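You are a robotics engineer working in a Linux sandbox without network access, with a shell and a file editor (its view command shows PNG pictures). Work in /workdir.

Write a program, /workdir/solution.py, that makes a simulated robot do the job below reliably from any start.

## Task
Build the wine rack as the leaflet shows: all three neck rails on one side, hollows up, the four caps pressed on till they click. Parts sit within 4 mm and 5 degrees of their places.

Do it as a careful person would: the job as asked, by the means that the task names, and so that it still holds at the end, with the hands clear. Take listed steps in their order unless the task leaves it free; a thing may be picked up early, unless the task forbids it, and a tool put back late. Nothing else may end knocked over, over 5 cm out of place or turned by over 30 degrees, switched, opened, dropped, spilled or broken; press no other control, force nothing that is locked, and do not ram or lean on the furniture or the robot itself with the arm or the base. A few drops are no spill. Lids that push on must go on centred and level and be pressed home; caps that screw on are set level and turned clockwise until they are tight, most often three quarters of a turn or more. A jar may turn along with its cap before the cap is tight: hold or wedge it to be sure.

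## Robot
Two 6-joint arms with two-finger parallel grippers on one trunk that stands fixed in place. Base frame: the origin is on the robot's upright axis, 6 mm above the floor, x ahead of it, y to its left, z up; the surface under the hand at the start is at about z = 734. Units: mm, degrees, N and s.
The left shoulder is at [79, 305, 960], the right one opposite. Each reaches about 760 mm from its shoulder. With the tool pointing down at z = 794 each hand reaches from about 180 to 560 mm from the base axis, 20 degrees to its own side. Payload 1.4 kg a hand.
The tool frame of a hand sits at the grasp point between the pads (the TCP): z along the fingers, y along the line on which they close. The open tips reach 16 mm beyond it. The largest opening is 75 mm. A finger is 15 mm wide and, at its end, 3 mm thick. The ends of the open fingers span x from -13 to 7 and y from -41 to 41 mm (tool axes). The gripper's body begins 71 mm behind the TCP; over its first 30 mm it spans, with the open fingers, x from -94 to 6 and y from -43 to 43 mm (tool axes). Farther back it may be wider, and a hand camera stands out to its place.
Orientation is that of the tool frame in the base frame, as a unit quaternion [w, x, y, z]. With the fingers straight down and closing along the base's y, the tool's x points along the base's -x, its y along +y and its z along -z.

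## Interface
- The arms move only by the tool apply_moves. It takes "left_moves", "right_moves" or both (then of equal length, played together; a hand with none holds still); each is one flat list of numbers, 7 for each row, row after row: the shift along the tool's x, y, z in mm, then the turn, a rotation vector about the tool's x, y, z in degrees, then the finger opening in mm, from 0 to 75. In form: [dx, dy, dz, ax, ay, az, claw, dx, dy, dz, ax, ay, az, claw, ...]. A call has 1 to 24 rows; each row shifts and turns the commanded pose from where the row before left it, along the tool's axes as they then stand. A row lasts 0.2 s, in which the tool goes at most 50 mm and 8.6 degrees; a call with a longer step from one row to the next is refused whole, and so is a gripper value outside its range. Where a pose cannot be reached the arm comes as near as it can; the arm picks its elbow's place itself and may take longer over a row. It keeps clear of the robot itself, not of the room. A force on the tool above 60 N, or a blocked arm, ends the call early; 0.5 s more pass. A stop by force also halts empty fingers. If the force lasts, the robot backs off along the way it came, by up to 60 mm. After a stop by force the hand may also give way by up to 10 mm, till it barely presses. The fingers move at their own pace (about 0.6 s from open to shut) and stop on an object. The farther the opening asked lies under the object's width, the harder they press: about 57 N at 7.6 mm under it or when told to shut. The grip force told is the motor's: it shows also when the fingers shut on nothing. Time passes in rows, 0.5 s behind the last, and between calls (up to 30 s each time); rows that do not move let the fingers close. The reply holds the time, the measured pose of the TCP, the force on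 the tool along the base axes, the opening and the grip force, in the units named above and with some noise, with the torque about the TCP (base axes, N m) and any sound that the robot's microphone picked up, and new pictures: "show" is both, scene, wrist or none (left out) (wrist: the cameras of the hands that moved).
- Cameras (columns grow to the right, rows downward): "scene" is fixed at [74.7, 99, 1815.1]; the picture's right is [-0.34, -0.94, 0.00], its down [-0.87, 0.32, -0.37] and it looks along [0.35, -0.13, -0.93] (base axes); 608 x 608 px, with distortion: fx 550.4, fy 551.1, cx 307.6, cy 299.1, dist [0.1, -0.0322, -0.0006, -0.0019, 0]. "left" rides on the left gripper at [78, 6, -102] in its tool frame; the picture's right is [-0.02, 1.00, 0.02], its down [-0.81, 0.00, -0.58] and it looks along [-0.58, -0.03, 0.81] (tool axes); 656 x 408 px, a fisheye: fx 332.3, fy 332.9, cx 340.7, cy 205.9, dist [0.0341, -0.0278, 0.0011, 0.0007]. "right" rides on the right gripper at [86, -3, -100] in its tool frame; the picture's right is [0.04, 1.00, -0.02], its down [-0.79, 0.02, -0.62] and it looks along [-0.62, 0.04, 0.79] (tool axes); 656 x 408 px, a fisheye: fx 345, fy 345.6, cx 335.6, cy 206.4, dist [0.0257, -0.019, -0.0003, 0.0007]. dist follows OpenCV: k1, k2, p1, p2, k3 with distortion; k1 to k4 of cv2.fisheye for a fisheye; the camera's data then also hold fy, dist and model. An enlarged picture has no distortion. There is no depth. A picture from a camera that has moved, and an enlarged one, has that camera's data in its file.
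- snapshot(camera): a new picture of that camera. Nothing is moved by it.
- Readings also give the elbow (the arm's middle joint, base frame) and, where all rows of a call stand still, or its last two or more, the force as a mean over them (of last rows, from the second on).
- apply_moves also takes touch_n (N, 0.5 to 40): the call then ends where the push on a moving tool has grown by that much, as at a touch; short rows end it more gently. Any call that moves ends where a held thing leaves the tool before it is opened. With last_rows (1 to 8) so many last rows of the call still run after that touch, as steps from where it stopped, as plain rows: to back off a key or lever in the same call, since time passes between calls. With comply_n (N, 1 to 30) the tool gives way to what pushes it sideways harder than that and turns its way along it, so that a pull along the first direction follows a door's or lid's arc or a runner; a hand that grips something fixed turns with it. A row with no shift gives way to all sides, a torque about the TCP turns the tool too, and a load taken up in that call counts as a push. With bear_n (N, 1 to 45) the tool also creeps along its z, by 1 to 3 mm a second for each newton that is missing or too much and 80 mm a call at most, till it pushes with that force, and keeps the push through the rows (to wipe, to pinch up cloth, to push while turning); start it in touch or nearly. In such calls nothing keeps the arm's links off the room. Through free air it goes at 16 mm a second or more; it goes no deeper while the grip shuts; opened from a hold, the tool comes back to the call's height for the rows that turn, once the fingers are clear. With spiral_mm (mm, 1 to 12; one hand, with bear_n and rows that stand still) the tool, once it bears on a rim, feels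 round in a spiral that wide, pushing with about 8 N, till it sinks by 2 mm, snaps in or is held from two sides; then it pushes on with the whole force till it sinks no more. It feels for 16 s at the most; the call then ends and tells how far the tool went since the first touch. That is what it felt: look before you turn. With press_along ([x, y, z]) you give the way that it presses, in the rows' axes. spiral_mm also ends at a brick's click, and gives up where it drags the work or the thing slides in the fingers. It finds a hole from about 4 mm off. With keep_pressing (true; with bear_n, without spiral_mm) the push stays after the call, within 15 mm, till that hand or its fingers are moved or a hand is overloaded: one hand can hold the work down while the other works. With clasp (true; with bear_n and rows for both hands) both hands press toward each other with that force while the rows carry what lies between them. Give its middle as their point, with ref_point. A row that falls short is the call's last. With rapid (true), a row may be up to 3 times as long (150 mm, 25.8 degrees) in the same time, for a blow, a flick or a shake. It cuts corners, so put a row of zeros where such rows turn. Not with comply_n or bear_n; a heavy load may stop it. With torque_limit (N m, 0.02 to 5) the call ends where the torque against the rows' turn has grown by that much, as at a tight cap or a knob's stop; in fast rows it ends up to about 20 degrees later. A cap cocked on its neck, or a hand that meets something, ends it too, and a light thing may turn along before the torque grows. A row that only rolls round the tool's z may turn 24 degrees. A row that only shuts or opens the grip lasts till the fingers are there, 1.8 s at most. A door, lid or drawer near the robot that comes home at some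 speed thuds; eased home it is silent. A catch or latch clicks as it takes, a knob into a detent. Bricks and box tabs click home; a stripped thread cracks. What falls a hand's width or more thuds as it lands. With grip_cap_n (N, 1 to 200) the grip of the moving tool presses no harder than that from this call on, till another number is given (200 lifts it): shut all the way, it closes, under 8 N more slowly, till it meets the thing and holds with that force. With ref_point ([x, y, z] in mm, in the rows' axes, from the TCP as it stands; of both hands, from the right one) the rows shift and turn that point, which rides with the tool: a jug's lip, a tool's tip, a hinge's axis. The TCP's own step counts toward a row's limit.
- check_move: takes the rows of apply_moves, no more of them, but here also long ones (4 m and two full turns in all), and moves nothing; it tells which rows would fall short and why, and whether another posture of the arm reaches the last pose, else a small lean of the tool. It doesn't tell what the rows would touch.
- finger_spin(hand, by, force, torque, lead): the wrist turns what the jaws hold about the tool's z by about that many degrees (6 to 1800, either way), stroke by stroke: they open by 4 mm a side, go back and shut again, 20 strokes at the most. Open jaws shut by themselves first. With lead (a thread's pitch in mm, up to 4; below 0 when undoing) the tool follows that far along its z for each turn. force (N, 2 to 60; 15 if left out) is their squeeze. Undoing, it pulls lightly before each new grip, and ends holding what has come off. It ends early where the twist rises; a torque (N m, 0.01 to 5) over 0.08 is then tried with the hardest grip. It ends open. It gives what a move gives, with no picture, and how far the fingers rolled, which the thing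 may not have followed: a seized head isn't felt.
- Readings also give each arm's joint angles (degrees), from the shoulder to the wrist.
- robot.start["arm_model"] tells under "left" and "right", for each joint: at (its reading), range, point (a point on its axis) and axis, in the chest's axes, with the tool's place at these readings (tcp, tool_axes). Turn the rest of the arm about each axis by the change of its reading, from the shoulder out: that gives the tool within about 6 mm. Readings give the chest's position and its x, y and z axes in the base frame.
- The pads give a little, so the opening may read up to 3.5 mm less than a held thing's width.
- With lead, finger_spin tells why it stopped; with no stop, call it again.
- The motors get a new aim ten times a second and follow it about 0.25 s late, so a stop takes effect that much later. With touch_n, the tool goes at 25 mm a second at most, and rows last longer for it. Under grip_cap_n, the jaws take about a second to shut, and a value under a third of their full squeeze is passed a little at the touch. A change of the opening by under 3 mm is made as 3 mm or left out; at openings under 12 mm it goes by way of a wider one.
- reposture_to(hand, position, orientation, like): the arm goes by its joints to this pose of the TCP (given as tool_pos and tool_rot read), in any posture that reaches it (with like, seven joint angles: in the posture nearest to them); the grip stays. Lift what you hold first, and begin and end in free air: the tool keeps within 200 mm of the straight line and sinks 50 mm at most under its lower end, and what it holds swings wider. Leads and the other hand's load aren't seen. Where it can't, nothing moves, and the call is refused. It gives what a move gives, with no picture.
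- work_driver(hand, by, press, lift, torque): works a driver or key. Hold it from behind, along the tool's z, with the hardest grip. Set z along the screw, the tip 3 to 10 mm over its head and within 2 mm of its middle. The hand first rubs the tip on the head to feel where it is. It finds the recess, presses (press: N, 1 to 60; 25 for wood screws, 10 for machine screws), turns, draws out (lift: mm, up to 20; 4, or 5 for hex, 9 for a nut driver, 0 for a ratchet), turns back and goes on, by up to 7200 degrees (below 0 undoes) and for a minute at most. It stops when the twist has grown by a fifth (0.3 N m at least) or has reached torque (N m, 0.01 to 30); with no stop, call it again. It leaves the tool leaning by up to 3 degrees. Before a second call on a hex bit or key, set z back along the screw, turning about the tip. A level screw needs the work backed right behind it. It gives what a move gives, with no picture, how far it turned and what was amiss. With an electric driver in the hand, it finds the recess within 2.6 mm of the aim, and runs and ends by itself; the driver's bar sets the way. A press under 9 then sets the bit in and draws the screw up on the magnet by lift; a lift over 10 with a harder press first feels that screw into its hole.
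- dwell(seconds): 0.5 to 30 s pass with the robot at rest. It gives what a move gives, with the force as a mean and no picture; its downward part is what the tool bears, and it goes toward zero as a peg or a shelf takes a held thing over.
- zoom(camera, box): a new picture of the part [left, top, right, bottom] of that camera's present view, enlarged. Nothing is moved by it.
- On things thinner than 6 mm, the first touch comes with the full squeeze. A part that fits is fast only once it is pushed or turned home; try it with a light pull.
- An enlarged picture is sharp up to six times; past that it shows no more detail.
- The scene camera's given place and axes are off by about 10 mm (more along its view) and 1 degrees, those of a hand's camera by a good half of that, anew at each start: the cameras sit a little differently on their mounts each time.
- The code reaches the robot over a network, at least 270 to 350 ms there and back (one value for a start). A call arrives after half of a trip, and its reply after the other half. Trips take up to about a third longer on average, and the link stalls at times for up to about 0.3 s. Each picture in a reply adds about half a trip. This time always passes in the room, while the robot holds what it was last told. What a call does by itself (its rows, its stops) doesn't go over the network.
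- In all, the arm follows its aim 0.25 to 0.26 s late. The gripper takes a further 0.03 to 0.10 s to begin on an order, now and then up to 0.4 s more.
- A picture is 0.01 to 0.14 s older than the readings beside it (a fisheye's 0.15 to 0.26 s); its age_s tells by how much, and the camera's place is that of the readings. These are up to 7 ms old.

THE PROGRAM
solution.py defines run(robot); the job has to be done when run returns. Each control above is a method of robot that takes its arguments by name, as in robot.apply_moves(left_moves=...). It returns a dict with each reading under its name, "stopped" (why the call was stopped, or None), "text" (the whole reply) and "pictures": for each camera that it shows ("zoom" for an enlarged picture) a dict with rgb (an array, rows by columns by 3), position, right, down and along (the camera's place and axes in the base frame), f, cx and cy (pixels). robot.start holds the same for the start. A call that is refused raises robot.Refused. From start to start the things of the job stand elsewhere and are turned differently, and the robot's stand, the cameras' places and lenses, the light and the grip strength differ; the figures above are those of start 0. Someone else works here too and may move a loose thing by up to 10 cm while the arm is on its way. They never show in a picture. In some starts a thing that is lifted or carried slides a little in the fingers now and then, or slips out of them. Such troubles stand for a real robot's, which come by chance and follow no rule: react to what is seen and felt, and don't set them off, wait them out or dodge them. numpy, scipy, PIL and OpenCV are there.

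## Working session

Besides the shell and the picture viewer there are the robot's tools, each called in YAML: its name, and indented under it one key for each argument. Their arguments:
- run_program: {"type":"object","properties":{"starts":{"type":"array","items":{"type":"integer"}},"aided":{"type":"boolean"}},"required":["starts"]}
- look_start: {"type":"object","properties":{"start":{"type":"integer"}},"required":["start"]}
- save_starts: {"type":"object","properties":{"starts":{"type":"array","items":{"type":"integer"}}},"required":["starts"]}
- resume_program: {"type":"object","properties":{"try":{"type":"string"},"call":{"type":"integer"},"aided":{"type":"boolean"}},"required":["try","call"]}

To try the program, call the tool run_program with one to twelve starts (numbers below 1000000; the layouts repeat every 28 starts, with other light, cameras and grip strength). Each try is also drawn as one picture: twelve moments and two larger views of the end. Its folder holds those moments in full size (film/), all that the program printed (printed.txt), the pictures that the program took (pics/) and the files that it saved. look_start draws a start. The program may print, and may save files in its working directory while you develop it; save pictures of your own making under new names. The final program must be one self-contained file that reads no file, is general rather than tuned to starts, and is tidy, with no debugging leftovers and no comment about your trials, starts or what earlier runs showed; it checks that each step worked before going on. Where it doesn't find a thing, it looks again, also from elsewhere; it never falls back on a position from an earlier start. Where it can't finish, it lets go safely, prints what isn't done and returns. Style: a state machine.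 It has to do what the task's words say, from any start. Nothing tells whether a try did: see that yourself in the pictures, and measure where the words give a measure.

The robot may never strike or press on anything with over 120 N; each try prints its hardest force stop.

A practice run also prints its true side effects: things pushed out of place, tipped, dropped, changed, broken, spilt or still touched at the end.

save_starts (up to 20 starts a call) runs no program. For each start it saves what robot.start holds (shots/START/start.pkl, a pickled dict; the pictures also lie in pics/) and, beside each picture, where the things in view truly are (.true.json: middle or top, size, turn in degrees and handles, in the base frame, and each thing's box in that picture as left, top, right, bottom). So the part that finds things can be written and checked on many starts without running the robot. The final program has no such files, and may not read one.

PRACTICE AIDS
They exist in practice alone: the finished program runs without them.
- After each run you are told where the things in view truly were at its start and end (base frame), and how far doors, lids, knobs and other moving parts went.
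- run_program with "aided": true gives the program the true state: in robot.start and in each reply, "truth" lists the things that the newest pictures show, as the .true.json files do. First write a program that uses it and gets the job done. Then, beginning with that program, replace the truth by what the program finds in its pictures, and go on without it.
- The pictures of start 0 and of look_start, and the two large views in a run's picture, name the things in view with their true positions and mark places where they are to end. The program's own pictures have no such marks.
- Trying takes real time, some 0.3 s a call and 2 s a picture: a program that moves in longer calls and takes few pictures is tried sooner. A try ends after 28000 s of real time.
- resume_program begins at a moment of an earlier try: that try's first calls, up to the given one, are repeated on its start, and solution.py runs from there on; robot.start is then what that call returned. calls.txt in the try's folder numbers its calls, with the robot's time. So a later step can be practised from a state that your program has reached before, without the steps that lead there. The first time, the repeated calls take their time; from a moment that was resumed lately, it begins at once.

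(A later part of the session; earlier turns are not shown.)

```bash
cd /workdir && ls src dev runs | head -120 && wc -l src/*.py
```

```text
dev:
V005.pkl
V005b.pkl
ba0.py
build.py
cal1.pkl
cal12.pkl
cal17.pkl
cal8.pkl
debug_tail.py
e1.py
e2.py
e3.py
e4.py
ed.py
fit0.py
head2.py
kin.py
mont.py
nw112.pkl
nw113.pkl
nw114.pkl
nw115.pkl
nw117.pkl
nw118.pkl
nw121.pkl
nw122.pkl
nw123.pkl
nw125.pkl
nw144.pkl
nw147.pkl
nw148.pkl
nw152.pkl
nw154.pkl
nw156.pkl
nw159.pkl
nw163.pkl
nw166.pkl
old
parts1.pkl
parts12.pkl
parts17.pkl
parts8.pkl
probe_arm.py
probe_col.py
probe_head.py
rt.py
seg.sh
sol.py
soldbg.py
src_024
src_025
src_028
sumr.sh
sw115.pkl
sw125.pkl
sw144.pkl
sw163.pkl
t1.py
t10.py
t11.py
t12.py
t13.py
t14.py
t15.py
t16.py
t17.py
t18.py
t19.py
t2.py
t20.py
t21.py
t22.py
t23.py
t24.py
t24b.py
t24c.py
t25.py
t26.py
t27.py
t28.py
t29.py
t3.py
t30.py
t31.py
t32.py
t33.py
t34.py
t35.py
t36.py
t36s.py
t37.py
t38.py
t39.py
t4.py
t40.py
t41.py
t42.py
t43.py
t44.py
t45.py
t46.py
t47.py
t48.py
t49.py
t5.py
t50.py
t51.py
t52.py
t53.py
t6.py
t7.py
t8.py
t9.py
tools.py
world0.pkl
world1.pkl
world12.pkl
world14.pkl
world17.pkl
    19 src/00_head.py
   148 src/10_geometry.py
   176 src/20_shapes.py
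   116 src/30_view.py
   347 src/40_world.py
   215 src/50_find.py
   448 src/60_plan.py
   108 src/70_arms.py
   401 src/80_job.py
  1978 total
```

```bash
cd /workdir && cat src/80_job.py
```

```text
# ---------------------------------------------------------------- the job

# Poses from which the left hand overlooks the table: x, y, z, yaw, tilt.
SURVEY = [(260, 330, 985, 0, 0), (250, 360, 985, 60, 0), (350, 350, 980, 70, 0), (400, 340, 970, 0, 3),
          (420, 150, 980, -25, 12), (280, 130, 985, -20, 0), (340, 150, 980, -90, 0), (300, 340, 980, -80, 0)]
LOOKOUTS = {side: [tool_pose(*np.multiply(pose, (1, sign, 1, sign, 1))) for pose in SURVEY]
            for side, sign in SIDES.items()}
MAX_TROUBLES = 12       # since the last part went in
HARDEST_PRESS, LONGEST_LAG = 48, 95
NUDGES = (.8, 3.5, -2)  # of the aim at a peg after so many misses: toward the camera, which tells depth least well


def flat(pose, z):
    """The pose laid level at this height."""
    return shift(*pose[:2, 3], z) @ turn('z', heading(pose))


class Job:
    """The state machine. Each state is a method that does its step, checks it and gives the next state."""

    def __init__(self, robot):
        self.world = World({side: read_pose(robot.start, side) for side in SIDES})
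        self.arms = Arms(robot, self.world)
        self.steps = leaflet()
        self.seats = sum(self.steps, [])
        self.planner = self.base = self.errand = None
        self.last_seen, self.troubles = None, 0
        self.sorted = self.planned = self.rack_astray = False

    def run(self, state):
        while state:
            try:
                state = state()
            except (Trouble, self.arms.robot.Refused) as trouble:
                print(f'Trouble: {trouble}.')
                self.troubles += 1
                if state == self.give_up:
                    state = self.report
                else:
                    state = self.recover if self.planner and self.troubles < MAX_TROUBLES + 4 else self.give_up

    # ------------------------------------------------------------ helpers

    def view(self, side):
        view = self.arms.view(side)
        self.world.prepare(view)
        return view

    def look(self, side, part):
        """Takes a picture and fits the world to it. Tells whether the part shows where it should."""
        view = self.view(side)
        rack_in_view = self.world.agreement(view)[self.base][0] > 150
        share, *rack = self.world.track(view, [part, self.base] if rack_in_view else [part])
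        if rack_in_view:
            self.rack_astray = rack[0] < .5
        return share > (.45 if part.holder == side else .55)

    def overlook(self, target):
        """Takes an empty hand to where it sees this point. Tells which hand."""
        side, pose = self.planner.lookout(target)
        self.park(OTHER[side])
        self.travel(side, pose)
        self.arms.set_fingers(75, side)
        return side

    def confirm(self, side, part):
        """Tells whether a part shows where it should, from here or else from another place."""
        top = carry(self.world.pose(part), (0, 0, SHAPES[part.kind].size[2] * self.world.scale + 2))
        return self.look(side, part) or self.look(self.overlook(top), part)

    def travel(self, side, goal, held=None):
        self.arms.follow(side, self.planner.way(side, goal, self.arms.gap(side), held))

    def park(self, side):
        if miss(self.world.readings[side], PARKED[side]) > 20:
            self.travel(side, self.world.hand_frame(side, PARKED[side])[0])

    def reach_for(self, side, part, grip, shut=False):
        """Brings the hand before a part. Tells whether that is still there."""
        if shut:
            self.park(side)     # it may still straddle a peg
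        self.arms.set_fingers(0 if shut else opening_for(part.kind, self.world.scale), side)
        self.travel(side, backed_off(self.world.pose(part) @ grip, 50, part.kind in BY_PEG))
        return self.look(side, part)

    def straddle(self, side, part, grip):
        """Brings the fingers to either side of a part. Leaning ones close in early, to stay off the table."""
        def before(distance):
            return backed_off(self.world.pose(part) @ grip, distance, part.kind in BY_PEG or distance < 10)

        arms, lean = self.arms, lean_of(grip)
        arms.steer(side, before(50), 4)
        arms.steer(side, before(36), 2)
        if (lean > 1 or part.kind == 'cap') and not self.look(side, part):
            raise Trouble(f'the {part.kind} does not show between the fingers')
        if lean > 1:
            arms.steer(side, before(30), 1.5)
            arms.steer(side, before(17), 2)
        arms.steer(side, before(5), 2)
        if lean > 1:
            _, width, _, top = np.multiply(HOLDS[part.kind], self.world.scale)
            arms.set_fingers(min(arms.opening[side], width + 4 + top * lean / 100), side)
        arms.steer(side, before(0))

    def goal(self):
        """The pose in which the errand leaves its part."""
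        errand = self.errand
        return (self.planner.seat_pose(errand.seat) if errand.spot is None else errand.spot) @ errand.turn

    def over_goal(self, height):
        """The pose of the hand that holds the part so high over its goal."""
        return shift(z=height) @ self.goal() @ self.world.grip(self.errand.part)

    def height(self):
        return self.world.pose(self.errand.part)[2, 3] - self.goal()[2, 3]

    def holding(self):
        return self.arms.gap(self.errand.side) > .7 * HOLDS[self.errand.part.kind][1]

    def lose(self, part):
        """Lets go of a part that is not where it should be, and forgets its place."""
        self.arms.set_fingers(opening_for(part.kind, self.world.scale), self.errand.side)
        self.last_seen, self.planned = self.world.pose(part)[:2, 3], not self.planner.slide
        self.world.parts.remove(part)
        self.troubles += 1
        return self.choose

    # ------------------------------------------------------------ states

    def survey(self):
        arms, world, views = self.arms, self.world, []
        arms.send({'right': between(arms.command['right'], PARKED['right'], 40)})
        for side in SIDES:
            for pose in LOOKOUTS[side]:
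                arms.send({side: between(arms.command[side], pose, 40)})
                views.append(arms.view(side))
            for pose in (LOOKOUTS[side][0], PARKED[side]):
                arms.send({side: between(arms.command[side], pose, 40)})
        readings = dict(world.readings)
        calibrate_cameras(world, views)
        self.base = find_base(world, views)
        if not self.base:
            raise Trouble('the base does not show')
        self.planner = Planner(world, find_parts(world, views), self.steps)
        for view in views:
            world.observe(view)
        for side in SIDES:
            world.moved(side, readings[side])
        return self.choose

    def plan(self):
        if not self.sorted:
            sort_uprights(self.world)
        if not any(seat.part for seat in self.seats):
            self.planner.plan_slide()
        self.sorted = self.planned = True
        return self.choose

    def choose(self):
        planner, self.errand = self.planner, None
        if not planner.open_seats() or self.troubles >= MAX_TROUBLES:
            return self.finish
        if self.rack_astray:
            return self.find_rack
        if lacking(self.world, KIT):
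            return self.search
        if not self.planned:
            return self.plan
        if planner.slide and not planner.slide.blockers:
            return self.slide_base
        self.errand = planner.clear_away(planner.slide.blockers[0]) if planner.slide else planner.next_errand()
        if not self.errand:
            raise Trouble('no part can be brought to its place')
        return self.reach

    def slide_base(self):
        arms, world, base, slide = self.arms, self.world, self.base, self.planner.slide
        self.park('right')
        for side in SIDES:
            if not self.reach_for(side, base, slide.grips[side]) or miss(world.pose(base), slide.sweep[0]) > 25:
                raise Trouble('the base is not where it was')
            self.straddle(side, base, slide.grips[side])
        arms.set_fingers(0, *SIDES)
        if min(map(arms.gap, SIDES)) < PEG_RADIUS:
            raise Trouble('the fingers missed a peg of the base')
        poses = np.array(between(world.pose(base), flat(slide.sweep[-1], world.table), 8))
        arms.send({side: arms.reading_at(side, poses @ slide.grips[side]) for side in SIDES})
        arms.relax(*SIDES)
        arms.set_fingers(opening_for('base', world.scale), *SIDES)
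        world.lay(base, poses[-1], 6 * ON_TABLE)
        self.planner.slide = None
        for side in SIDES:
            arms.move(side, shift(z=50) @ world.hand(side))
            self.look(side, base)
        self.park('right')
        return self.choose

    def reach(self):
        side, part = self.errand.side, self.errand.part
        planned = self.world.pose(part)
        self.park(OTHER[side])
        shows = self.reach_for(side, part, self.errand.grip, self.errand.raking)
        if not shows or norm((self.world.pose(part) - planned)[:3, 3]) > 12:
            return self.lose(part)
        return self.choose if self.rack_astray else self.rake if self.errand.raking else self.grasp

    def rake(self):
        side, part, hook = self.errand.side, self.errand.part, self.errand.grip
        self.arms.set_fingers(0, side)
        self.straddle(side, part, hook)
        self.arms.move(side, self.goal() @ hook, 4)
        self.world.lay(part, self.goal(), 6 * ON_TABLE)
        return self.withdraw

    def grasp(self):
        arms, world, side, part, grip = self.arms, self.world, self.errand.side, self.errand.part, self.errand.grip
        self.straddle(side, part, grip)
        arms.set_fingers(0, side)
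        if not self.holding():
            raise Trouble(f'the fingers missed the {part.kind}')
        down = world.hand(side)
        world.attach(part, side, inv(squared(part.kind, inv(world.pose(part)) @ down)))
        world.loosen(part, np.array([1, .3, 1, .5, 1, .5]) + lean_of(grip) / 10, down)
        arms.move(side, shift(z=HOVER) @ down, 6)
        if not self.look(side, part):
            arms.move(side, down, 3)
            return self.lose(part)
        if part.kind in BY_PEG:
            arms.move(side, shift(z=40) @ down, 6)
        return self.carry

    def carry(self):
        errand, planner = self.errand, self.planner
        self.travel(errand.side, self.over_goal(planner.seat_lift(errand.seat) if errand.spot is None else HOVER), errand.part)
        shows = self.look(errand.side, errand.part)
        if errand.spot is not None:
            return self.set_down
        if not shows or self.rack_astray:
            raise Trouble(f'the {errand.part.kind} or the rack does not show where it should')
        return self.insert

    def set_down(self):
        for height in (6, 3, -1.5):
            self.arms.move(self.errand.side, self.over_goal(height), 3)
        return self.release

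    def insert(self):
        arms, world, side, part, seat = self.arms, self.world, self.errand.side, self.errand.part, self.errand.seat
        top = seat.depth * world.scale
        arms.steer(side, self.over_goal(top + 7), 3)
        arms.steer(side, self.over_goal(top + 3), 1.5)
        if not self.look(side, part) or self.rack_astray:
            raise Trouble(f'the {seat.kind} does not show over its place')
        nudge = shift(*NUDGES[self.errand.misses % len(NUDGES)] * unit(world.hand(side)[:2, 0]))
        arms.steer(side, nudge @ self.over_goal(top + 2))
        lag, arms.clicked = inv(world.readings[side]) @ arms.command[side], False
        for height in np.linspace(top - 7, -2, round(top / 12) + (seat.kind != 'cap')):
            goal = arms.reading_at(side, nudge @ self.over_goal(height)) @ lag
            arms.send({side: between(arms.command[side], goal, 3)})
            if self.height() > min(height + 8, top - 3) and (arms.force(side)[2] > 7 or seat.kind == 'cap'):
                self.errand.misses += 1
                raise Trouble(f'the {seat.kind} does not go on')
        return self.press if seat.kind == 'cap' else self.release

    def press(self):
        arms, side = self.arms, self.errand.side
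        eased = shift(z=-np.clip(self.height(), 0, 3)) @ arms.command[side]
        for _ in range(16):
            if arms.clicked or arms.force(side)[2] > HARDEST_PRESS or arms.lag(side) > LONGEST_LAG or self.height() < -25:
                break
            arms.bear_down(side, 4)
        arms.send({side: between(arms.command[side], eased, 5)})
        if not arms.clicked:
            raise Trouble('the cap did not click')
        return self.release

    def release(self):
        arms, world, side, part, seat = self.arms, self.world, self.errand.side, self.errand.part, self.errand.seat
        seated = self.errand.spot is None
        if seated and not arms.clicked:
            if not self.look(side, part) or miss(world.pose(part), self.goal()) > 11:
                raise Trouble(f'the {part.kind} is not in its place')
        arms.relax(side)
        arms.set_fingers(max(arms.gap(side) + 8, opening_for(part.kind, world.scale)), side)
        arms.clicked = False
        if seated:
            world.attach(part, self.base, seat.anchor @ self.errand.turn)
            world.loosen(part, (.3, .3, 1, .2, .2, .1))
            seat.part = part
        else:
            world.lay(part, flat(world.pose(part), world.table), 2 * ON_TABLE)
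            if self.planner.slide and part in self.planner.slide.blockers:
                self.planner.slide.blockers.remove(part)
        return self.withdraw

    def withdraw(self):
        side, part, seated = self.errand.side, self.errand.part, self.errand.spot is None
        self.arms.move(side, backed_off(self.world.hand(side), 30 if part.kind in RAILS else 25, seated or part.kind in BY_PEG))
        if not self.confirm(side, part):
            self.errand.seat.part = None
            return self.lose(part)
        part.detours += not seated
        self.troubles = 0 if seated else self.troubles + (part.detours > 3)
        return self.choose

    def recover(self):
        """Stops all pushing. A part that is still held is tried again, and now and then put down to be taken anew."""
        arms, world, errand = self.arms, self.world, self.errand
        arms.relax(*SIDES)
        if not errand:
            for side in SIDES:
                if arms.opening[side] == 0:
                    arms.set_fingers(opening_for('base', world.scale), side)
                    self.rack_astray = True
            self.planned = False
            return self.choose
        side, part = errand.side, errand.part
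        part.troubles += 1
        if arms.opening[side] > 0 and part.holder != side:
            return self.choose
        if part.holder != side or not self.holding():
            return self.lose(part)
        if arms.clicked:
            return self.release
        if errand.spot is None and norm((world.pose(part) - self.goal())[:2, 3]) < 15:
            for _ in range(3):
                rise = self.planner.seat_lift(errand.seat) - self.height()
                if rise > 4:
                    arms.move(side, shift(z=rise) @ world.hand(side), 4)
        if not self.look(side, part) or self.rack_astray or part.troubles % 3 == 0 or self.troubles >= MAX_TROUBLES:
            self.errand = self.planner.detour(part, errand.seat) or errand
        return self.carry

    def find_rack(self):
        """Looks at the rack from new places till it has shown twice where it is thought to be."""
        world, base, sightings = self.world, self.base, 0
        for _ in range(6):
            before = world.pose(base)
            view = self.view(self.overlook(carry(before, (0, 0, BOARD + RAIL))))
            sightings = (sightings + 1) * (world.track(view, [base])[0] > .6)
            if sightings == 2:
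                self.rack_astray = self.planned = False
                return self.choose
            if not sightings:
                empty = copy.copy(world)
                empty.parts = [part for part in world.parts[1:] if part.holder == 'table']
                pose = guess_base(empty, view)[1]
                world.lay(base, pose @ turn('z', 180 * (pose[:3, 0] @ before[:3, 0] < 0)), 8 * ON_TABLE)
                if world.observe(view)[base][1] < .5:
                    world.lay(base, flat(before, world.table), 8 * ON_TABLE)
        raise Trouble('the rack is not to be seen')

    def search(self):
        """Looks for lacking parts wherever bare table hasn't shown yet, at first near where one was last seen."""
        world, room, views = self.world, self.planner.room, []
        points = np.dstack([MAP, np.full(MAP.shape[:2], world.table + 10)])
        likely = (room.rim > 0) & (room.tall > 0) & (MAP[..., 0] > 150) & (world.distance(points, world.resting()) > 10)
        for radius in np.geomspace(20, 300, 10):
            cover = cover_map(world, views, 4) if views else np.nan
            weight = likely * np.where(room.holder > 0, np.nan_to_num(cover, nan=.1), .02)
            if self.last_seen is not None:
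                weight *= np.exp(-norm(MAP - self.last_seen) / radius)
            target = world.random.choice(points.reshape(-1, 3), p=weight.ravel() / weight.sum())
            try:
                views.append(self.view(self.overlook(target)))
            except Trouble:
                self.arms.relax(*SIDES)
                continue
            world.observe(views[-1])
            if len(views) > 1:
                find_parts(world, views, room)
            if not lacking(world, KIT):
                return self.choose
        self.troubles += MAX_TROUBLES // 2
        raise Trouble('a part is not to be seen')

    def finish(self):
        for side in SIDES:
            self.park(side)
        return self.report

    def give_up(self):
        """Lowers whatever is still held till it rests on something, and lets go of it."""
        arms, world = self.arms, self.world
        arms.relax(*SIDES)
        for side in SIDES:
            if arms.opening[side] == 0:
                while arms.lag(side) < FREE_LAG and world.hand(side)[2, 3] > world.table + 18:
                    arms.move(side, shift(z=-6) @ world.hand(side))
                arms.set_fingers(arms.gap(side) + 16, side)
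                arms.move(side, shift(z=60) @ world.hand(side))
        return self.report

    def report(self):
        empty = Counter(seat.kind for seat in self.seats if not seat.part)
        print('Not fitted: ' + ', '.join(f'{n} x {kind}' for kind, n in empty.items()) if empty else 'The rack is built.')


def run(robot):
    job = Job(robot)
    job.run(job.survey)
```

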